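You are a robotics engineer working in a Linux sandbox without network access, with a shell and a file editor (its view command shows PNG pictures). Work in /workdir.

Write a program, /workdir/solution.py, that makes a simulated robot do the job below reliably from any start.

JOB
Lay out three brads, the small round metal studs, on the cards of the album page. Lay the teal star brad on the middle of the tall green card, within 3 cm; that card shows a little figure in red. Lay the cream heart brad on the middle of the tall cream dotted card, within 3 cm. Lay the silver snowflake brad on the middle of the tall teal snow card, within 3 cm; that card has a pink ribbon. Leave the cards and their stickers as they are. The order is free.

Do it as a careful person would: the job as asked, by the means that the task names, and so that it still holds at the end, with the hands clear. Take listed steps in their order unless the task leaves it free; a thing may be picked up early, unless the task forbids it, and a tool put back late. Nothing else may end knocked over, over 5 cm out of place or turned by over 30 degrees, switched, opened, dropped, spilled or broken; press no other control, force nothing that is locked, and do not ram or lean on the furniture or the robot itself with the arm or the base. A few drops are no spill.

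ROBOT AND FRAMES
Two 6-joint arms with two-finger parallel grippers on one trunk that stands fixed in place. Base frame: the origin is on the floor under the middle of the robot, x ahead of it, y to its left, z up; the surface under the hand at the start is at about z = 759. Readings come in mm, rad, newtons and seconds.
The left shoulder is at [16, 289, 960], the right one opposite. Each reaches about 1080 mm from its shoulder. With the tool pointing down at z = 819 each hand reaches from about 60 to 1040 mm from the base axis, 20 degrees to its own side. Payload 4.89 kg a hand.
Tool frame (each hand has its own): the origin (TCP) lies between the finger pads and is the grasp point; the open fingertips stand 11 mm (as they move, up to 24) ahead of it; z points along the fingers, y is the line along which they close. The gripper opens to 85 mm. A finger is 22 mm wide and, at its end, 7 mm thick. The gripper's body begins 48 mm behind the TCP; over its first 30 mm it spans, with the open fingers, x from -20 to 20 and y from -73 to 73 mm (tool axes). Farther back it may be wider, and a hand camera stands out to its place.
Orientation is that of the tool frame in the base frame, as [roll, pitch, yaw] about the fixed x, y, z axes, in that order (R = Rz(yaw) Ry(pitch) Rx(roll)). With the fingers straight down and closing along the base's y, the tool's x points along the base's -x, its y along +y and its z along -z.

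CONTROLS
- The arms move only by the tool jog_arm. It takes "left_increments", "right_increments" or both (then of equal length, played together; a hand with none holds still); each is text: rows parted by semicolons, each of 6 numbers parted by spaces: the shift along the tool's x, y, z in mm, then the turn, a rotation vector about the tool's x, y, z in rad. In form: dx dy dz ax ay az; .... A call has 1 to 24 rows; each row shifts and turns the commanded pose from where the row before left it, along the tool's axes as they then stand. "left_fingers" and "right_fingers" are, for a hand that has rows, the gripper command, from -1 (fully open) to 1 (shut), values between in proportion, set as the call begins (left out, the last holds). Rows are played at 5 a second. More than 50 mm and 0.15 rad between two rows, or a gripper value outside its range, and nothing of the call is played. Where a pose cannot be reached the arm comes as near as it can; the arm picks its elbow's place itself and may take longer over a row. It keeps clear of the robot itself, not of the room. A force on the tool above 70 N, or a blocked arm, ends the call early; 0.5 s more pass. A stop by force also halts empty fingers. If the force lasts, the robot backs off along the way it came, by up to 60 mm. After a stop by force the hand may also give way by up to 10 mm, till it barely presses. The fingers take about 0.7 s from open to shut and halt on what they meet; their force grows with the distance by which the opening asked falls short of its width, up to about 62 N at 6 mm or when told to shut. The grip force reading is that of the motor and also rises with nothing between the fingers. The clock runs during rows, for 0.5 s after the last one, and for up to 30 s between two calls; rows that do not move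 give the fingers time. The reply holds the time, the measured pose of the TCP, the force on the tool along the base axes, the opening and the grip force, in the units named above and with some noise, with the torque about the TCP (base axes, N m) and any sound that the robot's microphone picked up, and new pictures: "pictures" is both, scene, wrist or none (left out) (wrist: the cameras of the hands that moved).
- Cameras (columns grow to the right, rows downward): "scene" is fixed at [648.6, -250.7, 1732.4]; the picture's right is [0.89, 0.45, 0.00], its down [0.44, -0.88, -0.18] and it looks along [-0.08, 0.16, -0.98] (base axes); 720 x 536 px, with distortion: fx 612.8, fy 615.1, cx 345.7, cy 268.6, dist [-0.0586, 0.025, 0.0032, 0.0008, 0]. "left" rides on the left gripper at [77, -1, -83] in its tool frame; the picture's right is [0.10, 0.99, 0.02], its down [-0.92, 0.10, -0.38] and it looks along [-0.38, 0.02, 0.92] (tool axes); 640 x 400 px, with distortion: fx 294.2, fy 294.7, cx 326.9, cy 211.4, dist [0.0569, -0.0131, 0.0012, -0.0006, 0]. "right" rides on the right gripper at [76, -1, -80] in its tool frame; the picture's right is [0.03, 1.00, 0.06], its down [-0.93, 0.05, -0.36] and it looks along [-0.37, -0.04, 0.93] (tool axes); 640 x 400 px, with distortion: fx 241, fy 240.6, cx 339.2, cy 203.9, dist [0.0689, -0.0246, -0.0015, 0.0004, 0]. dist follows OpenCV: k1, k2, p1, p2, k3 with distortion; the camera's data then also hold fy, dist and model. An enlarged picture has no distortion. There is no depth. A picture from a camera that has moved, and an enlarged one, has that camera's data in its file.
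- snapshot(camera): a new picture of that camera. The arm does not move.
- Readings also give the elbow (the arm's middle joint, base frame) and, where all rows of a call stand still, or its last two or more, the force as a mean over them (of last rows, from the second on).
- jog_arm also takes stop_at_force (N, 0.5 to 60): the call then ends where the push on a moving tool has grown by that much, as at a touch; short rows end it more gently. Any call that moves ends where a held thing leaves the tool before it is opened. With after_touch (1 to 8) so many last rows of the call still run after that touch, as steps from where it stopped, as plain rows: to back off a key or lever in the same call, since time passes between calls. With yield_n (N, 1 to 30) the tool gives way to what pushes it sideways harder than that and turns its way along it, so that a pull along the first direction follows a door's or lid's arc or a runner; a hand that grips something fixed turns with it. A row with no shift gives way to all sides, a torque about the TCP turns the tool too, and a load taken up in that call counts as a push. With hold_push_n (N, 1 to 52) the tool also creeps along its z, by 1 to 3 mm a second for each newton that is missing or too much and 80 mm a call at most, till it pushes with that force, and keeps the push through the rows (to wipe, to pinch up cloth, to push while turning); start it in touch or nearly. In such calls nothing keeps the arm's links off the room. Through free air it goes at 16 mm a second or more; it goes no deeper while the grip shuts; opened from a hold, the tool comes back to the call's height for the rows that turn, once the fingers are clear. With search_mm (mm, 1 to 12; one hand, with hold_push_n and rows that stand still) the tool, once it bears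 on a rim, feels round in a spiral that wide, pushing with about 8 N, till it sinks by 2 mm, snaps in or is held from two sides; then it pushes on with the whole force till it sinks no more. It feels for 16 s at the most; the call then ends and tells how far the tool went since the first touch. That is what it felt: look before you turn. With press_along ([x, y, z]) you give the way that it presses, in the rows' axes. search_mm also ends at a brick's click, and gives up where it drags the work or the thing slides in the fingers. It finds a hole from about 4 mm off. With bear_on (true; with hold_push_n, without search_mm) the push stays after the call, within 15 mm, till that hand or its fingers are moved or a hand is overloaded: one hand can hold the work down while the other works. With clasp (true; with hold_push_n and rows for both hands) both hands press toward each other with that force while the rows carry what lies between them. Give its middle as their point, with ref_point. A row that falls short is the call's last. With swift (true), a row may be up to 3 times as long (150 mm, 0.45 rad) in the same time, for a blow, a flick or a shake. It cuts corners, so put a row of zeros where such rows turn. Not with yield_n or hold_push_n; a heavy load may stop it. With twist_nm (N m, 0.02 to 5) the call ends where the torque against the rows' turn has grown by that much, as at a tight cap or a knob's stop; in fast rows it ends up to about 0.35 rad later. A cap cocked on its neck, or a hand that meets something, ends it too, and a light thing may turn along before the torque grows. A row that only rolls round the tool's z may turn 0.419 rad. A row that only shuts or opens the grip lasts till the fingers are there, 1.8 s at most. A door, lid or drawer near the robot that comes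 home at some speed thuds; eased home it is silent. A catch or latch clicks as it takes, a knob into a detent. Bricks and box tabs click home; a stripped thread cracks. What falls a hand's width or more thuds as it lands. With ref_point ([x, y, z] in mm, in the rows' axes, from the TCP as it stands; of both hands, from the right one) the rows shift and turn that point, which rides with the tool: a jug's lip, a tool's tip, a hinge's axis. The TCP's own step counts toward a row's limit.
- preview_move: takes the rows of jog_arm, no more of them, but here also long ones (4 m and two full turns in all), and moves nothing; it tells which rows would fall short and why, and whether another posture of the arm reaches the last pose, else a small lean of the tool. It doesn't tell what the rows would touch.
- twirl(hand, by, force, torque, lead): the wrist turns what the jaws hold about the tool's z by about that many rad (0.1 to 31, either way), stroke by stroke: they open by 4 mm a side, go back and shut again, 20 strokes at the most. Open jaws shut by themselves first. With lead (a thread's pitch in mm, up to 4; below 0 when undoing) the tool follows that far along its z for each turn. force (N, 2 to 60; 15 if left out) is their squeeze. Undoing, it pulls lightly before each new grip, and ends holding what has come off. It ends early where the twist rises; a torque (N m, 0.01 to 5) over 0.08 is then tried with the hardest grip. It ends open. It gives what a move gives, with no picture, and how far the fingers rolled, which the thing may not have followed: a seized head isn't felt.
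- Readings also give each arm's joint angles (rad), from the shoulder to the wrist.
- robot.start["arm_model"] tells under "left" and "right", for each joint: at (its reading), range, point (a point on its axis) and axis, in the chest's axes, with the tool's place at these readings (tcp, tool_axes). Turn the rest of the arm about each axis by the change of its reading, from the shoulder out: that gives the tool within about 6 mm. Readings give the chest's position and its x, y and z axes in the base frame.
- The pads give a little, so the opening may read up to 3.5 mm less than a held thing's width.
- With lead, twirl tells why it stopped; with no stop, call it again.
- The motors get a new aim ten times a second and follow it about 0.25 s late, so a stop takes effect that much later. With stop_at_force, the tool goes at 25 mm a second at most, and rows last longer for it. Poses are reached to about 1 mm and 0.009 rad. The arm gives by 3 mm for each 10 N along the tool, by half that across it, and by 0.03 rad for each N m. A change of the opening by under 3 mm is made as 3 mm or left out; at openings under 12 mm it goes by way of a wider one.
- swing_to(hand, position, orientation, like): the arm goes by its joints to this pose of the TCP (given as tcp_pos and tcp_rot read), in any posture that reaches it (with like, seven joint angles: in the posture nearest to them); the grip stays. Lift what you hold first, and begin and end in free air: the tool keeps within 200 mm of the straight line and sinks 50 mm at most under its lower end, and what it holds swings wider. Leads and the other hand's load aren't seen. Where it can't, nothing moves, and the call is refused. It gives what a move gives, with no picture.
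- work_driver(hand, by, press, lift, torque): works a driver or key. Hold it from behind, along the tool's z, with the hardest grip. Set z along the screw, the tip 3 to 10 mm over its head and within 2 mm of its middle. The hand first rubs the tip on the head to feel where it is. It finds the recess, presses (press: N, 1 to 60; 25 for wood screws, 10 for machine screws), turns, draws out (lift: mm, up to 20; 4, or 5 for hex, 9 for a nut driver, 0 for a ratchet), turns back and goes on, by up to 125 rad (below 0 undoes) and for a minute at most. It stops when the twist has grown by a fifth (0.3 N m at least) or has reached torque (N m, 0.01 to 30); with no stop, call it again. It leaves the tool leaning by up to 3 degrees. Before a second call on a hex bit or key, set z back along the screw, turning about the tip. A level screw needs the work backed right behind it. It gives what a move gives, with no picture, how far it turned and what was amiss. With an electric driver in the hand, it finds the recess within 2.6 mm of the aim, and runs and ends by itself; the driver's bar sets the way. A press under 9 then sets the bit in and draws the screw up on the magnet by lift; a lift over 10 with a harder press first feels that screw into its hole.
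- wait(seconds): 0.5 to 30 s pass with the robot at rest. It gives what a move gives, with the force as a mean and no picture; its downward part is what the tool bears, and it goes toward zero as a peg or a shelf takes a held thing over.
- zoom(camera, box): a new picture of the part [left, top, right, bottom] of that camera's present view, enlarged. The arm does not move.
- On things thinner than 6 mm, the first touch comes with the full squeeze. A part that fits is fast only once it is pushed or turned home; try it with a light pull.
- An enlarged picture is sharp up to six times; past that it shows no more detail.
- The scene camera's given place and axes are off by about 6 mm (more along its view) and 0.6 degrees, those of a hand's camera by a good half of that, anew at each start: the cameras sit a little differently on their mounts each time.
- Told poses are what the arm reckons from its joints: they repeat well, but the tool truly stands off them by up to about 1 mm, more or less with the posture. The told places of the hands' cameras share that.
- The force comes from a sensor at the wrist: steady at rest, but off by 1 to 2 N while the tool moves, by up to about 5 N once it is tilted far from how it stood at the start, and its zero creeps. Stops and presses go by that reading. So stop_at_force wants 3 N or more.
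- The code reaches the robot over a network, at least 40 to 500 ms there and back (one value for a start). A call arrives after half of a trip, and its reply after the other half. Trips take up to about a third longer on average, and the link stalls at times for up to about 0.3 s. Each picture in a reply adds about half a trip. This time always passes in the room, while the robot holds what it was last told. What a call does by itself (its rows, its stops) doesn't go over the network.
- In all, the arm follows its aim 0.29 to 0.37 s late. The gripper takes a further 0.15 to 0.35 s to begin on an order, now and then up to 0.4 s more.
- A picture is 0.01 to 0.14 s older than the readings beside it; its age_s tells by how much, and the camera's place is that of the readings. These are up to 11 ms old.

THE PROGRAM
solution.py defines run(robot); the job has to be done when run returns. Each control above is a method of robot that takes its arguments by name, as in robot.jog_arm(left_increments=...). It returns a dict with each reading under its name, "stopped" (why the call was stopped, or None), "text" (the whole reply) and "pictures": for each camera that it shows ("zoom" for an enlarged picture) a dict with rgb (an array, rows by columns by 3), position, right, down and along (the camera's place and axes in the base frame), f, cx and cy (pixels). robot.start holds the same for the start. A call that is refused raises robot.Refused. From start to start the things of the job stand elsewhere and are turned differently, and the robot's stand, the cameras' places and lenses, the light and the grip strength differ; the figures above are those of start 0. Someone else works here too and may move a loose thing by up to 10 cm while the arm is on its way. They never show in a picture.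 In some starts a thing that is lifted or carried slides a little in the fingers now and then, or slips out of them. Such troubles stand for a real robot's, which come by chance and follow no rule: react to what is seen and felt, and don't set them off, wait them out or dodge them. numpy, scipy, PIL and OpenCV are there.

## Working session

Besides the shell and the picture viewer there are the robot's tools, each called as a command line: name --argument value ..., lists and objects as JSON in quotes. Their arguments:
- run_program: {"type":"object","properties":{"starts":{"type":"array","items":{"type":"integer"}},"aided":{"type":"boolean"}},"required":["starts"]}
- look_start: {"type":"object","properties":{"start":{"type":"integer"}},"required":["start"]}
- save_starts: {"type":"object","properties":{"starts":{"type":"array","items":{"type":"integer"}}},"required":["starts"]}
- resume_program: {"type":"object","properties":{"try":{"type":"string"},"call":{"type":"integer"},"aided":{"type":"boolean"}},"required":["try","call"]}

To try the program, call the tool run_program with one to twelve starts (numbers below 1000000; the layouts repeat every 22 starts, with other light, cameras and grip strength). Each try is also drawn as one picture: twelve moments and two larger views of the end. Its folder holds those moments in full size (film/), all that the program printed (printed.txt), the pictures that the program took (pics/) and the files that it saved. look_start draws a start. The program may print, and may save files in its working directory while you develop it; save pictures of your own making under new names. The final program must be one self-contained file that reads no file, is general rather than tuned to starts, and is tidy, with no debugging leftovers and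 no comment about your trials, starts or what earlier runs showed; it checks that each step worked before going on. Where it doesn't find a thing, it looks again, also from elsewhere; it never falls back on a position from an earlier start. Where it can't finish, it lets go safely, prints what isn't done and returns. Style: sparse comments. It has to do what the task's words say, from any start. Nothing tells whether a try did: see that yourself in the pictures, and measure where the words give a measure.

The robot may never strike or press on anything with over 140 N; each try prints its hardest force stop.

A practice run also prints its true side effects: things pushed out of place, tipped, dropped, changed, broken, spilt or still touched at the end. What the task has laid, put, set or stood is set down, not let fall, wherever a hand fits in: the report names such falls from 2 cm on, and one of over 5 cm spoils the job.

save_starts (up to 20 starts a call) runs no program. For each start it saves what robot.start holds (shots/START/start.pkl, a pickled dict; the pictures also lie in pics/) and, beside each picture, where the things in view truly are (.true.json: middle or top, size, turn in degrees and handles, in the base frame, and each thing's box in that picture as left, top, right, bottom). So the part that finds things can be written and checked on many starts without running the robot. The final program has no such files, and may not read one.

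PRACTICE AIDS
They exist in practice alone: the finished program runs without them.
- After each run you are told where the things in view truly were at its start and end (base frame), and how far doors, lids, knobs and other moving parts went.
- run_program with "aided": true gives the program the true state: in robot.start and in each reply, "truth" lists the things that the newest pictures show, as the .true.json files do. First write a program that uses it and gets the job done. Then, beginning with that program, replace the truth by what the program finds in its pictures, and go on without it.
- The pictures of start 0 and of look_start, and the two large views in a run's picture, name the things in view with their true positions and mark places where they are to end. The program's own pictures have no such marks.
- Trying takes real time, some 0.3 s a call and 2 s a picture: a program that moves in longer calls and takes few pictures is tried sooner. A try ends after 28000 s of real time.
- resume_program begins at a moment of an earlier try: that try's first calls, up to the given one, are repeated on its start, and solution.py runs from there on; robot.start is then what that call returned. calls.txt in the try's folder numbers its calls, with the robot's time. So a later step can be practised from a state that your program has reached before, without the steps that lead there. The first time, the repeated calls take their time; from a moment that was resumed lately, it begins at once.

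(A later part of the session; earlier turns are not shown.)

```bash
cd /workdir && wc -l dev/core.py && cat dev/core.py
```

```text
897 dev/core.py
"""Lays the star, heart and snowflake brads on the middles of their cards."""
import cv2
import numpy as np
from scipy.spatial import cKDTree
from scipy.spatial.transform import Rotation

DOWN = np.diag([-1.0, 1.0, -1.0])
ROUGH_LEVEL = 759.0
TIP = 23.5                # fingertips ahead of the TCP when nearly shut
HIGH, LOW = 175.0, 18.0   # fingertips over the surface: above the bottles, and above the flat things
LEVEL_DOUBT = 22.0        # of a level that was only seen, not felt
PAD_CORNER = np.array([11.0, 0.0, TIP])
TILTS = (-0.85, 1.1)      # as far as the camera and the wrist clear the table
CARD_HEIGHT = 1.7         # fingertips that stand higher than this over the mat are on a sticker
SHIFT = 7.0               # how far off the middle of the pads a brad may be gripped
PICK_OPENING = 27.0
GRIP_OPENING = 12.0       # a full squeeze can shoot a domed head out from between the fingers
RIM_HEIGHT, RIM_RADII = 3.0, (7.5, 8.6)
FAINT_EDGE, FAINT_RIM, CRISP_RIM = 0.025, 0.4, 0.82
EMBLEM_STEP = 0.3
MOST_YAW = 2.2
MARGIN = 35.0             # room wished for between the hand and tall things
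ON_MIDDLE = 25.0
ROUNDS, PATIENCE = 4, 14

# The hand as balls in the tool frame: x, y, z, radius.
HAND = np.array([(0, 0, 0, 24), (0, 0, -120, 42), (0, 0, -170, 42), (82, 0, -100, 22), (-44, 0, -104, 30)]
                + [(0, side * y, z, r) for side in (-1, 1)
                   for y, z, r in ((18, 10, 14), (32, -34, 22), (42, -56, 22), (50, -74, 22))], float)


class Trouble(Exception):
    """A step did not work; the cost tells how much that speaks against trying again."""

    def __init__(self, message, cost=1):
        super().__init__(message)
        self.cost = cost


def heading(angle):
    return np.stack([np.cos(angle), np.sin(angle)], -1)


def spin(angle):
    return Rotation.from_euler("z", angle).as_matrix()


def yaw_of(axes):
    turn = axes @ DOWN
    return np.arctan2(turn[1, 0] - turn[0, 1], turn[0, 0] + turn[1, 1])


def apart(a, b):
    return np.linalg.norm(np.subtract(a, b), axis=-1)


# ---------------------------------------------------------------- what the things look like

class Sketch:
    """A drawing in mm about a thing's middle, u to the right and v up."""

    def __init__(self, radius, step):
        self.step = step
        self.fine = step / 5
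        size = 5 * (2 * int(np.ceil(radius / step)) + 1)
        self.rgba = np.zeros((size, size, 4), np.uint8)
        self.middle = (size - 1) / 2

    def polygon(self, colour, points):
        pixels = self.middle + np.asarray(points, float) * [1, -1] / self.fine
        cv2.fillPoly(self.rgba, [np.round(pixels * 16).astype(np.int32)], (*colour, 255), shift=4)

    def box(self, colour, u0, v0, u1, v1):
        self.polygon(colour, [(u0, v0), (u1, v0), (u1, v1), (u0, v1)])

    def oval(self, colour, u, v, across, up=None):
        self.polygon(colour, heading(np.linspace(0, 2 * np.pi, 48)) * [across, up or across] + [u, v])

    def turned(self, turn):
        """The drawing's features and mask at the size of a top view."""
        warp = cv2.getRotationMatrix2D((self.middle, self.middle), np.degrees(turn), 1)
        image = cv2.warpAffine(self.rgba.astype(np.float32), warp, self.rgba.shape[:2])
        image = cv2.resize(image, None, fx=0.2, fy=0.2, interpolation=cv2.INTER_AREA)
        mask = (image[..., 3] > 250).astype(np.float32)
        image = cv2.GaussianBlur(image, (0, 0), 0.6)
        return features(255 * image[..., :3] / np.maximum(image[..., 3:], 1)), mask


def green_card():
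    card = Sketch(90, 2.0)
    card.box((140, 175, 160), -49, -73, 49, 73)
    card.box((185, 185, 190), -49, -73, 49, -45.5)
    card.box((175, 75, 105), 15.5, -65.5, 44, -39)
    card.box((200, 200, 200), 27.5, -65.5, 29.5, -39)
    card.box((200, 200, 200), 15.5, -53.5, 44, -51.5)
    card.box((65, 130, 132), 17.5, -38.5, 35, -29)
    card.box((195, 205, 198), 19, -29, 31, -23)
    card.box((45, 105, 135), 15, -23, 27.5, -14.5)
    card.box((200, 180, 185), 19, -14, 28.5, -7.5)
    card.oval((170, 165, 160), 24.5, 1, 4, 8)
    card.oval((188, 194, 184), -33, 53.5, 16, 18)
    card.oval((155, 188, 180), -14, 62, 12, 9)
    return card


def cream_card():
    card = Sketch(92, 2.0)
    card.box((192, 197, 190), -50, -74, 50, 74)
    for u, v in [(-9, 73), (-10, 65), (11, 65), (46, 70), (31, 58), (-47, 52), (-37, 38), (45, 29),
                 (-45, 23), (-48, 15), (47, -1), (-48, -15), (48, -19), (-39, -30), (41, -30),
                 (-46, -41), (37, -43), (48, -47), (-39, -50), (-22, -53), (-47, -60), (-34, -59),
                 (-37, -64), (-21, -69), (4, -66), (1, -72), (22, -62), (29, -69), (32, -72), (48, -64)]:
        card.oval((180, 177, 140), u, v, 2.7)
    card.box((188, 191, 172), -3, 11, 28, 18)
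    card.box((188, 191, 172), 5, -13, 41, -4)
    card.box((105, 145, 135), -39, 66, -16, 74)
    card.box((200, 212, 205), -39, 54, -16, 65.5)
    return card


def teal_card():
    card = Sketch(90, 2.0)
    card.box((108, 172, 181), -49, -73, 49, 73)
    card.box((200, 115, 160), -46, 49, 48, 61.5)
    card.oval((200, 215, 215), 1, 57, 24, 15)
    card.box((205, 232, 221), 17, -68, 49, -40)
    card.oval((150, 195, 200), -33, -56, 16, 17)
    card.oval((190, 145, 175), -40, -62, 9)
    return card


def emblem(ground):
    face = Sketch(12, EMBLEM_STEP)
    face.oval(ground, 0, 0, 12)
    return face


def star():
    face = emblem((75, 138, 145))
    face.polygon((195, 222, 218), np.tile([4.7, 1.9], 5)[:, None] * heading(np.arange(10) * np.pi / 5))
    return face


def heart():
    face = emblem((190, 192, 172))
    t = np.linspace(0, 2 * np.pi, 60)
    up = 13 * np.cos(t) - 5 * np.cos(2 * t) - 2 * np.cos(3 * t) - np.cos(4 * t)
    face.polygon((185, 68, 90), 0.21 * np.c_[16 * np.sin(t) ** 3, up + 1])
    return face


def snowflake():
    face = emblem((175, 184, 187))
    half = np.array([(0, 0.35), (2.8, 0.35), (4.2, 1.4), (4.7, 0.7), (5.5, 0.8), (5.9, 0.2)])
    for k in range(6):
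        face.polygon((208, 226, 223), np.r_[half, half[::-1] * [1, -1]] @ spin(k * np.pi / 3)[:2, :2])
    return face


def prongs():
    back = emblem((200, 200, 200))
    back.box((120, 120, 120), -12, -1.2, 12, 1.2)
    return back


# ---------------------------------------------------------------- pictures

def project(picture, points):
    offset = np.asarray(points, float) - picture["position"]
    depth = np.maximum(offset @ picture["along"], 1.0)
    x = np.clip(offset @ picture["right"] / depth, -1.7, 1.7)
    y = np.clip(offset @ picture["down"] / depth, -1.2, 1.2)
    if picture.get("dist") is not None:
        k1, k2, p1, p2, k3 = picture["dist"]
        r = x * x + y * y
        gain = 1 + r * (k1 + r * (k2 + r * k3))
        x, y = (x * gain + 2 * p1 * x * y + p2 * (r + 2 * x * x),
                y * gain + 2 * p2 * x * y + p1 * (r + 2 * y * y))
    return np.stack([picture["f"] * x + picture["cx"],
                     picture.get("fy", picture["f"]) * y + picture["cy"]], -1)


def features(rgb):
    """Log brightness and two log colour contrasts: light and colour cast only shift them."""
    r, g, b = np.moveaxis(np.log(np.maximum(rgb, 0).astype(np.float32) + 12), -1, 0)
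    return np.dstack([(r + g + b) / 3, r - g, (r + g) / 2 - b])


class TopView:
    """A picture laid onto the level z about a point, with base x up and base y to the left."""

    def __init__(self, picture, xy, z, half, step):
        self.step, self.z, self.eye = step, z, np.asarray(picture["position"])
        count = np.round(np.broadcast_to(half, 2) / step).astype(int)
        self.corner = np.asarray(xy) + count * step
        self.xy = self.place(np.moveaxis(np.indices(2 * count + 1), 0, -1))
        pixels = project(picture, np.dstack([self.xy, np.full(self.xy.shape[:2], z)])).astype(np.float32)
        rgb = np.asarray(picture["rgb"], np.float32)
        shrink = step * picture["f"] / np.linalg.norm(np.r_[xy, z] - picture["position"])
        if shrink > 1:
            rgb = cv2.GaussianBlur(rgb, (0, 0), 0.45 * shrink)
        self.rgb = cv2.remap(rgb, pixels, None, cv2.INTER_LINEAR, borderMode=cv2.BORDER_REPLICATE)
        self.seen = np.all((pixels >= 0) & (pixels <= [rgb.shape[1] - 1, rgb.shape[0] - 1]), -1)
        self.features = features(self.rgb)

    def place(self, cell):
        return self.corner - np.asarray(cell) * self.step

    def sample(self, image, xy):
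        cells = ((self.corner - xy) / self.step).astype(np.float32)
        return cv2.remap(image, cells[..., 1], cells[..., 0], cv2.INTER_LINEAR, borderMode=cv2.BORDER_REPLICATE)

    def blank(self, points):
        """Smears the surroundings over what these points in the room hide."""
        scale = (self.eye[2] - self.z) / (self.eye[2] - points[:, 2:])
        clear = np.ones(self.seen.shape, np.float32)
        for row, column in (self.corner - self.eye[:2] - scale * (points[:, :2] - self.eye[:2])) / self.step:
            cv2.circle(clear, (int(column), int(row)), int(14 / self.step), 0, -1)
        blurred = cv2.GaussianBlur(np.dstack([self.features * clear[..., None], clear]), (0, 0), 20 / self.step)
        self.features[clear == 0] = (blurred[..., :3] / np.maximum(blurred[..., 3:], 1e-9))[clear == 0]

    def match(self, sketch, turns):
        """How well at best, and where, a sketch correlates with the view."""
        weights = np.float32([0.25, 0.6, 1])
        image = (self.features - self.features.mean((0, 1))) * weights
        best = np.full(self.seen.shape, -1.0)
        for turn in turns:
            model, mask = sketch.turned(turn)
            mask /= mask.sum()
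            model = (model - np.tensordot(mask, model, 2)) * weights
            spread = cv2.filter2D((image ** 2).sum(2), -1, mask) - (cv2.filter2D(image, -1, mask) ** 2).sum(2)
            own = (mask * (model ** 2).sum(2)).sum()
            score = sum(cv2.filter2D(image[..., c], -1, mask * model[..., c]) for c in range(3))
            score /= np.sqrt(own * (np.maximum(spread, 0) + 0.03 * own))
            score[cv2.filter2D(np.float32(self.seen), -1, mask) < 0.9] = -1
            best = np.maximum(best, score)
        return best.max(), self.place(np.unravel_index(best.argmax(), best.shape))

    def roundness(self, radii):
        """How well edges of any contrast run along a circle round each cell, up to 1."""
        smooth = cv2.GaussianBlur(self.features, (0, 0), 0.7)
        slope = (cv2.Sobel(smooth, -1, 1, 0) + 1j * cv2.Sobel(smooth, -1, 0, 1)) / (8 * self.step)
        parts = [part(slope ** 2).sum(2) for part in (np.real, np.imag, np.abs)]
        cosine, sine, strength = (cv2.GaussianBlur(part, (0, 0), 1) for part in parts)
        cosine, sine = cosine / (strength + FAINT_EDGE ** 2), sine / (strength + FAINT_EDGE ** 2)
        count = int((max(radii) + 2) / self.step)
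        y, x = np.mgrid[-count:count + 1, -count:count + 1] * self.step
        angle, scores = 2 * np.arctan2(y, x), []
        for radius in radii:
            ring = np.exp(-2 * (np.hypot(x, y) - radius) ** 2)
            ring /= ring.sum()
            scores.append(cv2.filter2D(cosine, -1, ring * np.cos(angle)) + cv2.filter2D(sine, -1, ring * np.sin(angle)))
        return np.max(scores, 0) * cv2.erode(np.uint8(self.seen), np.ones(x.shape), borderValue=0)


def local_contrast(image):
    """Fine light and dark patterns, evened out so that glare and shade count for little."""
    detail = cv2.GaussianBlur(image[..., 0], (0, 0), 0.7) - cv2.GaussianBlur(image[..., 0], (0, 0), 4.7)
    return detail / np.sqrt(cv2.GaussianBlur(detail ** 2, (0, 0), 3.3) + 0.01 ** 2)


def middle_part(image, count):
    part = slice(len(image) // 2 - count, len(image) // 2 + count + 1)
    return image[part, part].copy()


def tint(image):
    """The colour of a brad's ground against that of its emblem."""
    colours, radius = middle_part(image, 21)[..., 1:], EMBLEM_STEP * np.hypot(*np.mgrid[-21:22, -21:22])
    return np.median(colours[(radius > 4) & (radius < 6)], 0) - np.median(colours[radius < 2], 0)


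class Card:
    def __init__(self, name, sketch, least_score):
        self.name, self.sketch, self.least_score = name, sketch, least_score

    def spot(self, picture, xy, level, half, in_the_way=None):
        view = TopView(picture, xy, level, half, self.sketch.step)
        if in_the_way is not None:
            view.blank(in_the_way)
        score, place = view.match(self.sketch, np.radians(np.arange(-30, 31, 3)))
        return place if score >= self.least_score else None


class Brad:
    FACE = np.float32(np.hypot(*np.mgrid[-18:19, -18:19]) <= 18.3)

    def __init__(self, name, sketch, symmetry, card=None, slack=12):
        self.name, self.card, self.slack = name, card, slack
        turns = np.linspace(0, 2 * np.pi / symmetry, max(10, 32 // symmetry), endpoint=False)
        faces = [middle_part(local_contrast(sketch.turned(turn)[0]), 18) for turn in turns]
        faces = [(face - np.average(face, weights=self.FACE)) * self.FACE for face in faces]
        self.faces = [face / np.linalg.norm(face) for face in faces]
        self.tint = 0.65 * tint(sketch.turned(0)[0])

    def likeness(self, picture, xy, level):
        """The best correlation of the emblem with what lies within 2 mm of a point, if the colours agree."""
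        view = TopView(picture, xy, level + RIM_HEIGHT, 12, EMBLEM_STEP)
        if self.card and apart(tint(view.features), self.tint) > 0.15 + 0.65 * np.linalg.norm(self.tint):
            return 0.0
        image = middle_part(local_contrast(view.features), 26)
        total, squares = (cv2.matchTemplate(image ** power, self.FACE, cv2.TM_CCORR) for power in (1, 2))
        spread = np.sqrt(np.maximum(squares - total ** 2 / self.FACE.sum(), 1))
        return max((cv2.matchTemplate(image, face, cv2.TM_CCORR) / spread).max() for face in self.faces)


def spot_brads(brads, picture, xy, level, half, expected=None):
    """Finds brads by their rims and tells them apart by their emblems.

    Glare can burn an emblem out: a crisp rim within its slack of xy then passes for the expected brad.
    """
    view = TopView(picture, xy, level + RIM_HEIGHT, half, 0.4)
    roundness = view.roundness(RIM_RADII)
    rims = (roundness > FAINT_RIM) & (roundness == cv2.dilate(roundness, np.ones((31, 31))))
    sightings = []
    for place, crispness in zip(view.xy[rims], roundness[rims]):
        scores = {brad: brad.likeness(picture, place, level) for brad in brads}
        best = max(scores, key=scores.get)
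        near = expected is not None and apart(place, xy) < expected.slack
        if scores[best] > 0.63 and scores[best] + crispness > (1.22 if near and best is expected else 1.32):
            sightings.append((scores[best] + crispness, best, place))
        elif near and crispness > CRISP_RIM:
            sightings.append((crispness, expected, place))
    return {brad: place for _, brad, place in sorted(sightings, key=lambda sighting: sighting[0])}


def prong_direction(view, xy):
    """The line along which the two prongs stick out from under a brad's head."""
< truncated lines 331-585 >
....level + HIGH + 20, yaw + self.slants[0]), opening=85)

    def scan(self, tiles, half):
        """Pictures of these places: by the scene camera, then by the hands' cameras from two sides."""
        self.make_way()
        for tile in tiles:
            yield self.zoom(None, tile, half), tile
        for yaw in (0.0, np.pi / 2):
            for tile in tiles:
                arm = self.nearest_arm(tile)
                self.hover(arm, tile, yaw * arm.side)
                yield self.zoom(arm, tile, half), tile

    def search_card(self, card):
        for picture, tile in self.scan(self.page + [(0, 0), (90, 110), (90, -110), (-90, 110), (-90, -110)], 180):
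            xy = card.spot(picture, tile, self.level, 250)
            if xy is not None:
                self.places[card] = xy
                return
        raise Trouble(f"the {card.name} is not to be seen", cost=5)

    def sight(self, picture, xy, half, expected=None):
        """The brads in a picture. Those that were not known yet are noted."""
        seen = spot_brads([*self.brads, self.face_down], picture, xy, self.level, half, expected)
        for brad in seen.keys() & self.brads:
            self.places.setdefault(brad, seen[brad])
        return seen

    def search_brad(self, brad):
        tiles = self.page + [(x, y) for x in (-210, -60, -360, 90) for y in (0, -150, 150, -300, 300)]
        seen = {}
        for picture, tile in self.scan(tiles, 115):
            seen.update(self.sight(picture, tile, 160))
            if brad in seen:
                return
        if self.face_down not in seen:
            raise Trouble(f"the {brad.name} is not to be seen", cost=5)
        self.places[self.face_down] = seen[self.face_down]

    def confirm_card(self, arm, card):
        """Finds a card again round where it was last seen, or forgets that place."""
        last = self.places.pop(card)
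        brads = [np.r_[self.places[brad], self.level] for brad in self.brads if brad in self.places]
        for half in (115, 210):
            picture = self.zoom(arm, last, half)
            xy = card.spot(picture, last, self.level, 1.2 * half, np.vstack([self.obstacles.points, *brads]))
            if xy is not None:
                self.places[card] = xy
                return xy
        raise Trouble(f"the {card.name} is not where it was")

    def confirm_brad(self, arm, brad):
        """Finds a brad again round where it was last seen, or forgets that place."""
        last, seen = self.places.pop(brad), {}
        for half in (50, 125):
            picture = self.zoom(arm, last, half)
            seen = {**self.sight(picture, last, 1.4 * half, brad), **seen}
            if brad in seen:
                self.places[brad] = seen[brad]
                return seen[brad], picture
        if self.face_down in seen:
            self.places[self.face_down] = seen[self.face_down]
            raise Trouble(f"the {brad.name} lies face down")
        raise Trouble(f"the {brad.name} is not where it was")

    def measure(self, arm, brad):
        """Looks at a brad from two opposite sides, so that the error of the camera's mount cancels."""
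        for _ in range(3):
            over, looks = self.places[brad], []
            for yaw in np.copysign(np.pi / 2, arm.yaw()) * np.array([1, -1]) + self.slants[0]:
                arm.move(arm.aim(over, self.level + HIGH, yaw), opening=PICK_OPENING)
                xy, picture = self.confirm_brad(arm, brad)
                if apart(xy, over) > 30:
                    break
                looks.append((xy, TopView(picture, xy, self.level + RIM_HEIGHT, 40, 0.3)))
            else:
                (one, first), (other, view) = looks
                if apart(one, other) < 32:
                    self.places[brad] = middle = (one + other) / 2
                    view.features = (first.features + view.features) / 2
                    view.corner, view.xy = view.corner + middle - other, view.xy + middle - other
                    return middle, spin(-yaw)[:2, :2] @ (other - middle), view
        raise Trouble(f"the {brad.name} does not lie still")

    def best_yaw(self, arm, xy, drawback=lambda yaw: 0):
        """For reaching down: the hand clear of tall things and, where it must lean, both fingertips equally low."""
        lean, direction = arm.lean(xy, self.level)

        def room(yaw):
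            return self.obstacles.room([arm.aim(xy, self.level + up, yaw) for up in (0, 20, 40, 70, 100, 130)])

        def cost(yaw):
            uneven = PICK_OPENING * lean * np.sin(yaw - direction)
            return 12 * (1 - room(yaw) / MARGIN) ** 2 + uneven ** 2 + 0.1 * abs(yaw) + drawback(yaw)

        yaw = min(np.linspace(-MOST_YAW, MOST_YAW, 51), key=cost)
        if room(yaw) < 3:
            raise Trouble("the hand has no room to reach down", cost=3)
        return yaw

    def feel_ground(self, arm):
        arm.touch(arm.tip()[2] - self.level + self.doubt + 25)
        self.level, self.doubt = arm.tip()[2], 0.0
        self.lowest = min(self.lowest, self.level)

    def stands_high(self):
        return self.level > self.lowest + CARD_HEIGHT

    def grip(self, arm, brad):
        arm.fingers(GRIP_OPENING)
        if not arm.holds_brad():
            self.misses.append((arm.tip()[:2], arm.yaw()))
            arm.fingers(max(PICK_OPENING, arm.read("opening") + 8))
            raise Trouble(f"the fingers missed the {brad.name}", cost=2)

    def missed_yaws(self, xy):
        return np.array([yaw for place, yaw in self.misses if apart(place, xy) < 20])

    def choose_grip(self, arm, brad, xy, view):
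        """A yaw and a shift along the pads that have the prongs along them and the fingertips on bare ground."""
        line, clutter = prong_direction(view, xy), clutter_map(view, xy)
        lean, direction = arm.lean(xy, self.level)
        missed = self.missed_yaws(xy)

        def cost(yaw, shift):
            askew = np.arcsin(np.sin(yaw - line)) ** 2 * (15 if brad is self.face_down else 1.5)
            lowered = lean * shift * np.cos(yaw - direction)
            covered = view.sample(clutter, footprint(xy + shift * heading(yaw), yaw)).mean()
            tried = (np.cos(yaw - missed) ** 8).sum()
            return askew + 0.05 * abs(shift) - lowered + 4 * np.tanh(20 * covered) + 3 * tried

        shifts = (0, -SHIFT, SHIFT)
        yaw = self.best_yaw(arm, xy, lambda angle: min(cost(angle, shift) for shift in shifts))
        return yaw, min(shifts, key=lambda shift: cost(yaw, shift))

    def find_footing(self, arm, xy, yaw, shift):
        """Feels round a brad for the grip in which the fingertips stand lowest, off any thick sticker."""
        def feel(angle, along):
            arm.move(arm.aim(arm.tip()[:2], self.level + 12, arm.yaw()))
            arm.move(arm.aim(xy + along * heading(angle), self.level + 12, angle))
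            self.feel_ground(arm)
            return self.level

        heights = {(yaw, shift): self.level - 0.4}
        for angle in yaw + np.pi / 5 * np.arange(-4, 5):
            sweep = [arm.aim(xy, self.level, between) for between in np.linspace(yaw, angle, 12)]
            if abs(angle) < 1.7 and self.obstacles.room(sweep) > 12:
                for along in (-SHIFT, SHIFT):
                    heights[angle, along] = feel(angle, along) + 0.2 * abs(np.sin(angle - yaw))
        best = min(heights, key=heights.get)
        feel(*best)
        return best

    def sees_rim(self, arm, xy):
        view = TopView(self.zoom(arm, xy, 50), xy, self.level + RIM_HEIGHT, 18, 0.4)
        return view.roundness(RIM_RADII).max() > FAINT_RIM + 0.1

    def pick(self, arm, brad):
        """Grips a brad by its rim, and tells how far the pads' middle lies beyond it."""
        xy, camera_error, view = self.measure(arm, brad)
        yaw, shift = self.choose_grip(arm, brad, xy, view)
        missed_before = self.missed_yaws(xy).size
        heights = np.linspace(HIGH, LOW + self.doubt, 6)
        arm.move(*[arm.aim(xy + shift * heading(yaw), self.level + height, yaw) for height in heights])
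        self.feel_ground(arm)
        if brad is not self.face_down:
            if not self.sees_rim(arm, xy + spin(yaw)[:2, :2] @ camera_error) and not missed_before:
                self.misses.append((xy, yaw))
                raise Trouble(f"the {brad.name} is not between the fingers")
            if missed_before or self.stands_high():
                yaw, shift = self.find_footing(arm, xy, yaw, shift)
        if not (missed_before or self.stands_high()):
            arm.ease_up(1.1)
        self.grip(arm, brad)
        return shift

    def route(self, arm, xy, z, yaw):
        """A level arc round the tall things, else a way over them."""
        start, goal = np.r_[arm.tip()[:2], arm.yaw()], np.r_[xy, yaw]
        length = max(apart(start[:2], xy), 1)
        aside = spin(np.pi / 2)[:2, :2] @ (xy - start[:2]) / length

        def arc(bulge, turn):
            t = np.linspace(0, np.pi, int((length + abs(bulge)) / 20) + 3)[1:, None]
            way = start + (goal - start) * (1 - np.cos(t)) / 2 + np.sin(t) * np.r_[bulge * aside, turn]
            poses = [arm.aim(point[:2], z, np.clip(point[2], -MOST_YAW, MOST_YAW)) for point in way]
            lean = max(np.arccos(-axes[2, 2].clip(-1, 1)) for _, axes in poses)
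            return abs(bulge) + 40 * abs(turn) + 500 * lean - 20 * self.obstacles.room(poses), poses

        arcs = [arc(bulge, turn) for bulge in range(-200, 201, 20) for turn in (0, -0.7, 0.7, -1.4, 1.4)]
        _, poses = min(arcs, key=lambda option: option[0])
        if self.obstacles.room(poses) >= min(15, self.obstacles.room([arm.pose(), poses[-1]]) - 2):
            return poses
        return [arm.aim(point[:2], self.level + HIGH, point[2]) for point in (start, start, goal, goal)] + poses[-1:]

    def set_down(self, arm):
        if arm.tip()[2] > self.level + LOW + 5:
            arm.move(arm.aim(arm.tip()[:2], self.level + LOW, arm.yaw()), stride=12)
        arm.touch(LOW + 25)
        arm.ease_up(0.8)
        arm.fingers(max(PICK_OPENING, arm.read("opening") + 8))

    def bring(self, arm, brad, xy, yaw):
        """Picks a brad up and sets it down elsewhere. It travels low, as a fall bends its prongs."""
        shift = self.pick(arm, brad)
        try:
            arm.move(arm.aim(arm.tip()[:2], self.level + LOW, arm.yaw()), stride=8)
            if arm.holds_brad():
                arm.move(*self.route(arm, xy + shift * heading(yaw), self.level + LOW, yaw), stride=20)
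            if not arm.holds_brad():
                raise Trouble(f"the {brad.name} slipped")
            self.set_down(arm)
        finally:
            self.places[brad] = arm.tip()[:2]

    def turn_over(self, brad):
        """Takes a face-down brad to the bare table, tips it past upright there and lets it topple."""
        arm = self.nearest_arm(self.places[self.face_down])
        self.survey(arm)
        xy, yaw = self.page + [-330, 50 * arm.side], arm.side * np.pi / 2
        first, last = TILTS

        def tilted(tilt, height):
            axes = Rotation.from_euler("x", -arm.side * tilt).as_matrix() @ spin(yaw) @ DOWN
            return np.r_[xy, self.level + height] - axes @ PAD_CORNER, axes

        if self.obstacles.room([tilted(first, 0), tilted(0, 0), tilted(last, 20)]) < 15:
            raise Trouble("there is no room to turn a brad over", cost=5)
        self.bring(arm, self.face_down, xy, yaw)
        arm.move(tilted(0, 10), tilted(first, 10))
        arm.touch(25)
        self.grip(arm, brad)
        self.places[brad] = self.places.pop(self.face_down)
        arm.move(tilted(first, 24), tilted(last, 24), stride=8)
        arm.touch(15)
        arm.fingers(45)
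        arm.move(tilted(last, 55), tilted(0, HIGH))

    def lies_well(self, arm, brad):
        middle = self.confirm_card(arm, brad.card)
        xy, _ = self.confirm_brad(arm, brad)
        return apart(xy, middle) < ON_MIDDLE

    def lay(self, arm, brad):
        self.survey(arm)
        goal = self.confirm_card(arm, brad.card)
        self.bring(arm, brad, goal, self.best_yaw(arm, goal))
        arm.rise(self.level + HIGH + 20)
        if not self.lies_well(arm, brad):
            raise Trouble(f"the {brad.name} lies off the middle of its card", cost=2)

    def prepare(self, brad):
        """Finds a brad and its card, has the brad face up and tells the arm that reaches both most uprightly."""
        if self.page is None:
            self.find_page()
        if brad.card not in self.places:
            self.search_card(brad.card)
        if brad not in self.places and self.face_down not in self.places:
            self.search_brad(brad)
        if brad not in self.places:
            self.turn_over(brad)
        start, goal = self.places[brad], self.places[brad.card]
        return min(self.arms, key=lambda arm: 4 * arm.lean(start, self.level + HIGH)[0]
                   + arm.lean(goal, self.level)[0] + apart(arm.base[:2], goal) / 1000)

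    def settle(self, brad):
        """Sees that a brad lies in its place, and tells whether that took any work."""
        worked = False
        self.done.discard(brad)
        while brad not in self.done and self.patience[brad] > 0:
            try:
                arm = self.prepare(brad)
                near = apart(self.places[brad], self.places[brad.card]) < 60
                if near:
                    self.hover(arm, self.places[brad.card])
                if not (near and self.lies_well(arm, brad)):
                    worked = True
                    self.lay(arm, brad)
                self.done.add(brad)
            except (Trouble, self.robot.Refused) as trouble:
                print(f"{brad.name}: {trouble}")
                worked = True
                self.patience[brad] -= getattr(trouble, "cost", 2)
                self.slants = np.roll(self.slants, 1)
                self.clear_hands()
        return worked

    def do(self):
        """Goes over the brads until all are found in place in one round."""
        for _ in range(ROUNDS):
            if not any([self.settle(brad) for brad in self.brads]):
                break
        self.clear_hands(park=True)

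    def clear_hands(self, park=False):
        """Sets down whatever is held, opens and rises clear."""
        for arm in self.arms:
            try:
                if arm.holds_something():
                    self.set_down(arm)
                arm.rise(self.level + HIGH)
                if park:
                    arm.park(self.level + HIGH)
            except (Trouble, self.robot.Refused) as trouble:
                print(f"{arm.name} hand: {trouble}")


def run(robot):
    job = Job(robot)
    job.do()
    for brad in job.brads:
        if brad in job.done:
            print(f"The {brad.name} lies on the middle of the {brad.card.name}.")
        else:
            print(f"Not done: the {brad.name} was not seen lying on the middle of the {brad.card.name}.")
```

```bash
cd /workdir && cat dev/tail.py; ls runs | tail -20
```

```text
# ---- dev logging
import pickle as _pk
_LOG=[];_TXT=[];_R={}
def _say(*a): _TXT.append(' '.join(str(x) for x in a))
class _Proxy:
    def __init__(s,r): s._r=r;s.start=r.start;s.Refused=r.Refused;s.n=0;_R['truth']={t['name']:t for t in r.start.get('truth',[])}
    def __getattr__(s,k):
        f=getattr(s._r,k)
        def g(**kw):
            r=f(**kw);s.n+=1
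            for t in r.get('truth',[]):
                o=_R['truth'].get(t['name'])
                if o and not any(w in t['name'] for w in ('prong','sliver','holly','sticker')) and (apart(o['centre'],t['centre'])>2.5 or abs(o.get('tilt',0)-t.get('tilt',0))>3): _say('   TRUTH',t['name'],t['centre'],t.get('yaw'),t.get('tilt'))
                _R['truth'][t['name']]=t
            for c,p in r['pictures'].items(): p['n']=s.n;p['cam']=kw.get('camera');p['file']='%03d_%s'%(s.n,c)
            if k=='jog_arm':
                h='left' if 'left_increments' in kw else 'right'
                snd=[l for l in r['text'].split('\n') if 'sound' in l or 'heard' in l]
                _say(s.n,r['t'],h,kw[h+'_increments'].count(';')+1,r[h+'_tcp_pos'],r[h+'_tcp_rot'],r[h+'_wrist_force'],r[h+'_opening'],r[h+'_grasp_force'],(r['stopped'] or '')[:70],*snd)
            return r
        return g
_match=TopView.match
def _m(s,*a,**k):
    _R['f']=_match(s,*a,**k);return _R['f']
TopView.match=_m
def _err(name,xy):
    t=_R['truth'].get(name.replace('green card','green mouse card'))
    return '' if not t or xy is None else 'err %s'%np.round(xy-t['centre'][:2],1)
_cspot=Card.spot
def _cs(thing,picture,xy,level,half,in_the_way=None):
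    res=_cspot(thing,picture,xy,level,half,in_the_way);f=_R['f']
    _say('  card',picture.get('n'),picture.get('cam'),thing.name,'%.2f'%f[0],np.round(f[1],1),_err(thing.name,f[1]))
    _LOG.append(dict(kind='spot',name=thing.name,pic=_pack(picture),xy=xy,level=level,half=half,way=in_the_way,truth=dict(_R['truth']),found=tuple(f)))
    return res
Card.spot=_cs
_sb=spot_brads
def spot_brads(brads,picture,xy,level,half,expected=None):
    res=_sb(brads,picture,xy,level,half,expected)
    _say('  brads',picture.get('n'),picture.get('cam'),expected and expected.name,*['| %s %.2f %s %s'%(b.name.split()[1],b.likeness(picture,p,level),np.round(p,1),_err(b.name,p)) for b,p in res.items()])
    _LOG.append(dict(kind='spot',name='brad',pic=_pack(picture),xy=xy,level=level,half=half,truth=dict(_R['truth'])))
    return res
_by=Job.best_yaw
def _b(s,arm,xy,*a):
    y=_by(s,arm,xy,*a);_say('  yaw %.2f room %.0f lean %.2f'%(y,s.obstacles.room([arm.aim(xy,s.level+u,y) for u in (0,20,40,70,100,130)]),arm.lean(xy,s.level)[0]));return y
Job.best_yaw=_b
_cg=Job.choose_grip
def _c(s,*a):
    r=_cg(s,*a);_say('  grip %.0f shift %d'%(np.degrees(r[0])%180,r[1]));return r
Job.choose_grip=_c
_ff=Job.find_footing
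def _f(s,*a):
    l=s.level;r=_ff(s,*a);_say('  footing %.1f -> %.1f yaw %.0f shift %d'%(l-s.lowest,s.level-s.lowest,np.degrees(r[0])%180,r[1]));return r
Job.find_footing=_f
_rn=TopView.roundness
def _n(s,r):
    x=_rn(s,r)
    if len(x)<100:_say('  rim %.2f'%x.max())
    return x
TopView.roundness=_n
_ro=Job.route
def _r(s,arm,xy,z,yaw):
    P=_ro(s,arm,xy,z,yaw);_say('  route n %d room %.0f top %.0f mid %s'%(len(P),s.obstacles.room(P),max(p[0][2] for p in P)-TIP-s.level,P[len(P)//2][0].round()));_LOG.append(dict(kind='route',poses=P,points=s.obstacles.points,truth=dict(_R['truth'])));return P
Job.route=_r
def _pack(p):
    if '_packed' not in p: p['_packed']={**p,'rgb':cv2.imencode('.png',p['rgb'])[1]}
    return p['_packed']
_relief=relief
def relief(pictures,level):
    _LOG.append(dict(kind='relief',pics=[_pack(p) for p in pictures],level=level,truth=dict(_R['truth'])))
    l,t=_relief(pictures,level);_say('  relief',round(l,1),len(t),t[:,2].max() if len(t) else 0);return l,t
_prong=prong_direction
def prong_direction(view,xy):
    a=_prong(view,xy)
    t=[t for k,t in _R['truth'].items() if k.endswith('brad') and apart(t['centre'][:2],xy)<15]
    _say('  prong',np.round(xy,1),round(np.degrees(a)),*(['ERR',np.round(xy-t[0]['centre'][:2],1),round((np.degrees(a)-t[0]['yaw']+90)%180-90)] if t else []));return a
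_run=run
def run(robot):
    try: _run(_Proxy(robot))
    finally:
        open('log.txt','w').write('\n'.join(_TXT)+'\n');_pk.dump(_LOG,open('log.pkl','wb'))
015_start21
015_start6
016_start17
017_start10
017_start17
017_start19
017_start7
018_start1
018_start3
019_start1
020_start1
021_start3
021_start8
021_start9
022_start11
022_start12
023_start12
023_start13
024_start12
024_start13
```

```bash
cd /workdir && sed -n 325,590p dev/core.py
```

```text
def prong_direction(view, xy):
    """The line along which the two prongs stick out from under a brad's head."""
    angles = np.radians(np.arange(0, 360, 3))
    ring = view.sample(view.features, xy + np.arange(9.0, 12.1, 0.5)[:, None, None] * heading(angles))
    one, other = ring - np.roll(ring, 5, 1), ring - np.roll(ring, -5, 1)
    stands_out = np.sqrt(np.maximum((one * other).sum(2), 0)).mean(0)
    return angles[stands_out.reshape(2, -1).sum(0).argmax()]


def clutter_map(view, xy):
    """Marks what differs from the ground round a brad, and so may stand higher."""
    distance = apart(view.xy, xy)
    ground = np.median(view.features[(distance > 14) & (distance < 22)], 0)
    odd = (apart(view.features * [0.5, 1, 1], ground * [0.5, 1, 1]) > 0.15) & (distance > 14)
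    return cv2.morphologyEx(np.float32(odd), cv2.MORPH_OPEN, np.ones((5, 5)))


def footprint(xy, yaw):
    """Points under the two fingertips."""
    across = np.arange(9.0, PICK_OPENING / 2 + 10)
    return xy + np.stack(np.meshgrid(np.arange(-13.0, 14), np.r_[across, -across]), -1) @ spin(yaw)[:2, :2].T


def relief(pictures, level):
    """The surface's level and the tall things on it, from three pictures taken along y."""
    step, reach = 1.5, 32
    eye = pictures[1]["position"]
    views = [TopView(p, eye[:2] + [150, 0], level, (240, 520), step) for p in pictures]
    images = [v.features - cv2.GaussianBlur(v.features, (0, 0), 12) for v in views]
    coded = [np.uint8(np.clip(128 + 160 * image, 0, 255)) for image in images]
    matcher = cv2.StereoSGBM_create(-6, reach, 5, P1=600, P2=2400, disp12MaxDiff=1, uniquenessRatio=10,
                                    speckleWindowSize=40, speckleRange=1, mode=cv2.STEREO_SGBM_MODE_HH)
    heights, good = [], views[1].seen.copy()
    for k, way in ((0, 1), (2, -1)):
        shift = matcher.compute(coded[1][:, ::way].copy(), coded[k][:, ::way].copy())[:, ::way] / 16
        good &= (shift >= -6) & views[k].seen
        base = abs(pictures[k]["position"][1] - eye[1])
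        heights.append((eye[2] - level) * shift * step / (base + shift * step))
    good &= cv2.erode(np.uint8(views[0].seen & views[2].seen), np.ones((9, 9))) > 0
    good &= np.abs(heights[0] - heights[1]) < 15
    edges = np.linalg.norm(cv2.Sobel(cv2.GaussianBlur(images[1], (0, 0), 1), -1, 1, 0) / 8, axis=2)
    good &= edges > 0.02
    if good.sum() < 1000:
        raise Trouble("the hand's camera shows too little of the table")
    height = np.mean(heights, 0)[good]
    flat = np.median(height[np.abs(height - np.median(height)) < 12])
    xy = eye[:2] + (views[1].xy[good] - eye[:2]) * (1 - height / (eye[2] - level))[:, None]
    tall = np.c_[xy, height - flat][height - flat > 22]
    tall = tall[cKDTree(tall).query_ball_point(tall, 9, return_length=True) >= 10]
    return level + flat, tall


class Obstacles:
    """Tall things, each point of them standing on the surface as a column."""

    def __init__(self, tall, level):
        columns = [np.c_[tall[:, :2], level + tall[:, 2] * share] for share in np.linspace(0.1, 1, 10)]
        self.points = np.unique(np.round(np.vstack(columns) / 4), axis=0) * 4
        self.tree = cKDTree(self.points)

    def room(self, poses):
        balls = np.array([position + HAND[:, :3] @ axes.T for position, axes in poses])
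        gaps = self.tree.query(balls, distance_upper_bound=MARGIN + HAND[:, 3].max())[0] - HAND[:, 3]
        return min(gaps.min(), MARGIN)


# ---------------------------------------------------------------- the arms

class Arm:
    SIDE_OFFSET, WRIST_LINK, WRIST_TO_TIP, STRETCH = 133.0, 100.0, 242.0 + TIP, 806.0
    STILL = [0.0] * 6

    def __init__(self, robot, name):
        self.robot, self.name = robot, name
        self.side = 1 if name == "left" else -1
        self.state = robot.start
        self.base = np.add(robot.start["arm_model"][name]["point"][0], robot.start["chest position"])
        self.start_pose = self.pose()

    def read(self, key):
        return self.state[f"{self.name}_{key}"]

    def pose(self):
        return np.array(self.read("tcp_pos")), Rotation.from_euler("xyz", self.read("tcp_rot")).as_matrix()

    def tip(self):
        position, axes = self.pose()
        return position + TIP * axes[:, 2]

    def yaw(self):
        return yaw_of(self.pose()[1])

    def holds_something(self):
        return self.read("opening") > GRIP_OPENING + 1.5 and self.read("grasp_force") > 5

    def holds_brad(self):
        return self.holds_something() and self.read("opening") < 22

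    def camera(self):
        data = dict(self.robot.start["pictures"][self.name])
        position, axes = self.pose()
        turn = axes @ self.start_pose[1].T
        data["position"] = position + turn @ (data["position"] - self.start_pose[0])
        data.update({key: turn @ data[key] for key in ("right", "down", "along")})
        return data

    def lean(self, xy, z):
        """The least lean, and its direction, with which the fingertips reach a point."""
        way = np.subtract(xy, self.base[:2])
        out = np.sqrt(max(way @ way - self.SIDE_OFFSET ** 2, 1))
        leans = np.linspace(0, 0.9, 181)
        back = self.WRIST_TO_TIP * np.sin(leans) + self.WRIST_LINK * np.cos(leans)
        up = self.WRIST_TO_TIP * np.cos(leans) - self.WRIST_LINK * np.sin(leans)
        stretch = np.maximum(np.hypot(out - back, z - self.base[2] + up), self.STRETCH)
        return leans[stretch.argmin()], np.arctan2(way[1], way[0]) + self.side * np.arctan2(self.SIDE_OFFSET, out)

    def aim(self, xy, z, yaw):
        """The tool pose that has the fingertips at a point."""
        lean, direction = self.lean(xy, z)
        axes = Rotation.from_rotvec(lean * np.r_[heading(direction - np.pi / 2), 0]).as_matrix() @ spin(yaw) @ DOWN
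        return np.r_[xy, z] - TIP * axes[:, 2], axes

    def jog(self, rows, opening=None, **options):
        options[f"{self.name}_increments"] = "; ".join(" ".join(f"{v:.4f}" for v in row) for row in rows)
        if opening is not None:
            options[f"{self.name}_fingers"] = float(1 - opening / 42.5)
        self.state = self.robot.jog_arm(**options)
        return self.state["stopped"]

    def move(self, *poses, stride=40.0, opening=None):
        """Goes straight from pose to pose. The yaw never wraps round, as the wrist cannot."""
        rows = []
        position, axes = self.pose()
        for goal, goal_axes in poses:
            ends = [np.r_[Rotation.from_matrix(a @ DOWN @ spin(-yaw_of(a))).as_rotvec()[:2], yaw_of(a)]
                    for a in (axes, goal_axes)]
            count = int(max(apart(goal, position) / stride, apart(*ends) / 0.13)) + 1
            for *lean, yaw in np.linspace(*ends, count + 1)[1:]:
                after = Rotation.from_rotvec([*lean, 0]).as_matrix() @ spin(yaw) @ DOWN
                turn = Rotation.from_matrix(axes.T @ after).as_rotvec()
                rows.append(np.r_[axes.T @ (goal - position) / count, turn])
                axes = after
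            position = goal
        rows.append(self.STILL)
        for first in range(0, len(rows), 24):
            stopped = self.jog(rows[first:first + 24], opening)
            if stopped:
                raise Trouble(stopped)
        if apart(self.pose()[0], position) > 6:
            raise Trouble(f"the {self.name} arm fell short")

    def touch(self, depth):
        """Sinks until the hand bears lightly on something; a second push confirms it."""
        floor = self.tip()[2] - depth
        for _ in range(12):
            before = self.tip()[2]
            row = np.r_[-2.0 * self.pose()[1][2], 0, 0, 0]
            stopped = self.jog([row] * int(np.clip((before - floor) / 2, 4, 24)), stop_at_force=4)
            if stopped and before - self.tip()[2] < 1.2:
                return
            if not stopped and self.tip()[2] < floor + 3:
                break
        raise Trouble("the hand felt no surface")

    def ease_up(self, distance):
        self.jog([np.r_[distance * self.pose()[1][2], 0, 0, 0]])

    def fingers(self, opening):
        self.jog([self.STILL] * 4, opening)

    def rise(self, z):
        if self.tip()[2] < z - 5:
            self.move(*[self.aim(self.tip()[:2], h, self.yaw()) for h in np.linspace(self.tip()[2], z, 6)[1:]])

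    def park(self, z):
        self.rise(z)
        place = (320.0, 320.0 * self.side)
        if apart(self.tip()[:2], place) > 10:
            self.move(self.aim(place, z + 80, 0.0))


# ---------------------------------------------------------------- the job

class Job:
    def __init__(self, robot):
        self.robot = robot
        self.arms = [Arm(robot, "left"), Arm(robot, "right")]
        self.brads = [
            Brad("teal star brad", star(), 5, Card("green card", green_card(), 0.7)),
            Brad("cream heart brad", heart(), 1, Card("cream dotted card", cream_card(), 0.5)),
            Brad("silver snowflake brad", snowflake(), 6, Card("teal snow card", teal_card(), 0.7), slack=40)]
        self.face_down = Brad("face-down brad", prongs(), 2)
        self.level, self.doubt, self.lowest = ROUGH_LEVEL, LEVEL_DOUBT, np.inf
        self.page = None
        self.places = {}
        self.misses = []
        self.slants = np.array([0.0, 0.45, -0.45])   # after a setback the hand looks from another angle
        self.obstacles = Obstacles(np.zeros((0, 3)), self.level)
        self.patience = dict.fromkeys(self.brads, PATIENCE)
        self.done = set()

    def zoom(self, arm, xy, half):
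        """An enlarged picture round a point of the surface, by an arm's camera or else the scene's."""
        camera = arm.camera() if arm else self.robot.start["pictures"]["scene"]
        size = np.array(camera["rgb"].shape[1::-1])
        pixels = project(camera, np.c_[xy + half * heading(np.arange(16) * np.pi / 8), np.full(16, self.level)])
        low = np.clip(pixels.min(0), 0, size - 40)
        high = np.clip(pixels.max(0), low + 40, size)
        reply = self.robot.zoom(camera=arm.name if arm else "scene", box=[int(v) for v in (*low, *high)])
        return reply["pictures"]["zoom"]

    def make_way(self, working=None):
        for arm in self.arms:
            arm.rise(self.level + HIGH)
        for arm in self.arms:
            if arm is not working:
                arm.park(self.level + HIGH)

    def nearest_arm(self, xy):
        return min(self.arms, key=lambda arm: apart(arm.base[:2], xy))

    def overlook(self, arm, xy):
        """The pose from which the hand's camera sees the table round a point."""
        way = xy - [220, 0] - arm.base[:2]
        place = arm.base[:2] + way * min(1, 760 / np.linalg.norm(way))
        return np.r_[place, self.level + 360], Rotation.from_euler("y", -0.2).as_matrix() @ DOWN

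    def find_page(self):
        ahead = np.array([750.0, 0.0])
        for arm in (None, *self.arms):
            self.make_way(arm)
            if arm:
                arm.move(self.overlook(arm, ahead), opening=85)
            name = arm.name if arm else "scene"
            picture = self.robot.snapshot(camera=name)["pictures"][name]
            cards = [brad.card.spot(picture, ahead, self.level, (350, 500)) for brad in self.brads]
            cards = [xy for xy in cards if xy is not None]
            if len(cards) >= 2 and np.ptp(cards, axis=0).max() < 350:
                self.page = (np.min(cards, 0) + np.max(cards, 0)) / 2
                return
        raise Trouble("the album page is not to be seen", cost=5)

    def survey(self, arm):
        self.make_way(arm)
        position, axes = self.overlook(arm, self.page)
        pictures = []
        for side in (-35, 0, 35):
            arm.move((position + [0, side, 0], axes), opening=85)
            pictures.append(self.robot.snapshot(camera=arm.name)["pictures"][arm.name])
        level, tall = relief(pictures, self.level)
        if self.doubt:
            self.level = level
        self.obstacles = Obstacles(tall, self.level)

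    def hover(self, arm, xy, yaw=0.0):
        self.make_way(arm)
        arm.move(arm.aim(xy, self.level + HIGH + 20, yaw + self.slants[0]), opening=85)

    def scan(self, tiles, half):
        """Pictures of these places: by the scene camera, then by the hands' cameras from two sides."""
        self.make_way()
        for tile in tiles:
            yield self.zoom(None, tile, half), tile
        for yaw in (0.0, np.pi / 2):
```

```bash
cd /workdir && grep -h -E "footing|rim " runs/024_start12/log.txt | tr '\n' ';'; echo; grep -h -E "footing|rim " runs/024_start13/log.txt | tr '\n' ';'; echo; cat runs/024_start12/printed.txt; cat runs/024_start13/printed.txt
```

```text
  rim 0.84;  rim 0.85;  rim 0.95;  rim 0.37;  rim 0.91;  rim 0.91;  rim 0.94;  footing 2.3 -> 1.1 yaw 143 shift -7;  rim 0.94;  rim 0.83;  rim 0.85;  rim 0.85;  footing 0.8 -> 1.1 yaw 20 shift 0;  rim 0.87;  footing 2.5 -> 2.4 yaw 175 shift 0;  rim 0.89;  footing 2.7 -> 1.3 yaw 165 shift -7;  rim 0.87;  rim 0.89;  rim 0.70;  footing 1.9 -> 1.7 yaw 50 shift 7;  rim 0.72;  footing 2.0 -> 2.2 yaw 96 shift 7;  rim 0.72;  footing 2.0 -> 1.8 yaw 5 shift 0;  rim 0.85;  footing 3.3 -> 2.9 yaw 97 shift 7;  rim 0.83;  footing 2.6 -> 2.6 yaw 99 shift 0;
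  rim 0.96;  rim 0.88;  rim 0.63;  rim 0.93;  rim 0.85;  rim 0.88;  footing 1.8 -> 2.2 yaw 25 shift 0;  rim 0.96;  footing 2.3 -> 0.9 yaw 100 shift -7;  rim 0.89;  rim 0.81;  rim 0.86;  rim 0.82;  rim 0.86;  footing 2.3 -> 1.0 yaw 67 shift 7;  rim 0.87;  footing 2.6 -> 1.5 yaw 104 shift 7;  rim 0.96;  rim 0.84;  rim 0.78;  rim 0.87;  footing 2.0 -> 1.2 yaw 30 shift 7;  rim 0.85;
TROUBLE teal star brad before (50, -110) 78 the teal star brad is not between the fingers
TROUBLE silver snowflake brad before (120, -228) 540 stopped in row 21 (right hand): the held thing left the tool; the comm
TROUBLE teal star brad before (-20, -22) 62 the fingers missed the teal star brad
TROUBLE silver snowflake brad before (-40, -200) 438 the hand has no room to reach down
TROUBLE silver snowflake brad before (-40, -200) 438 the hand has no room to reach down
TROUBLE silver snowflake brad before (-40, -200) 438 the hand has no room to reach down
```

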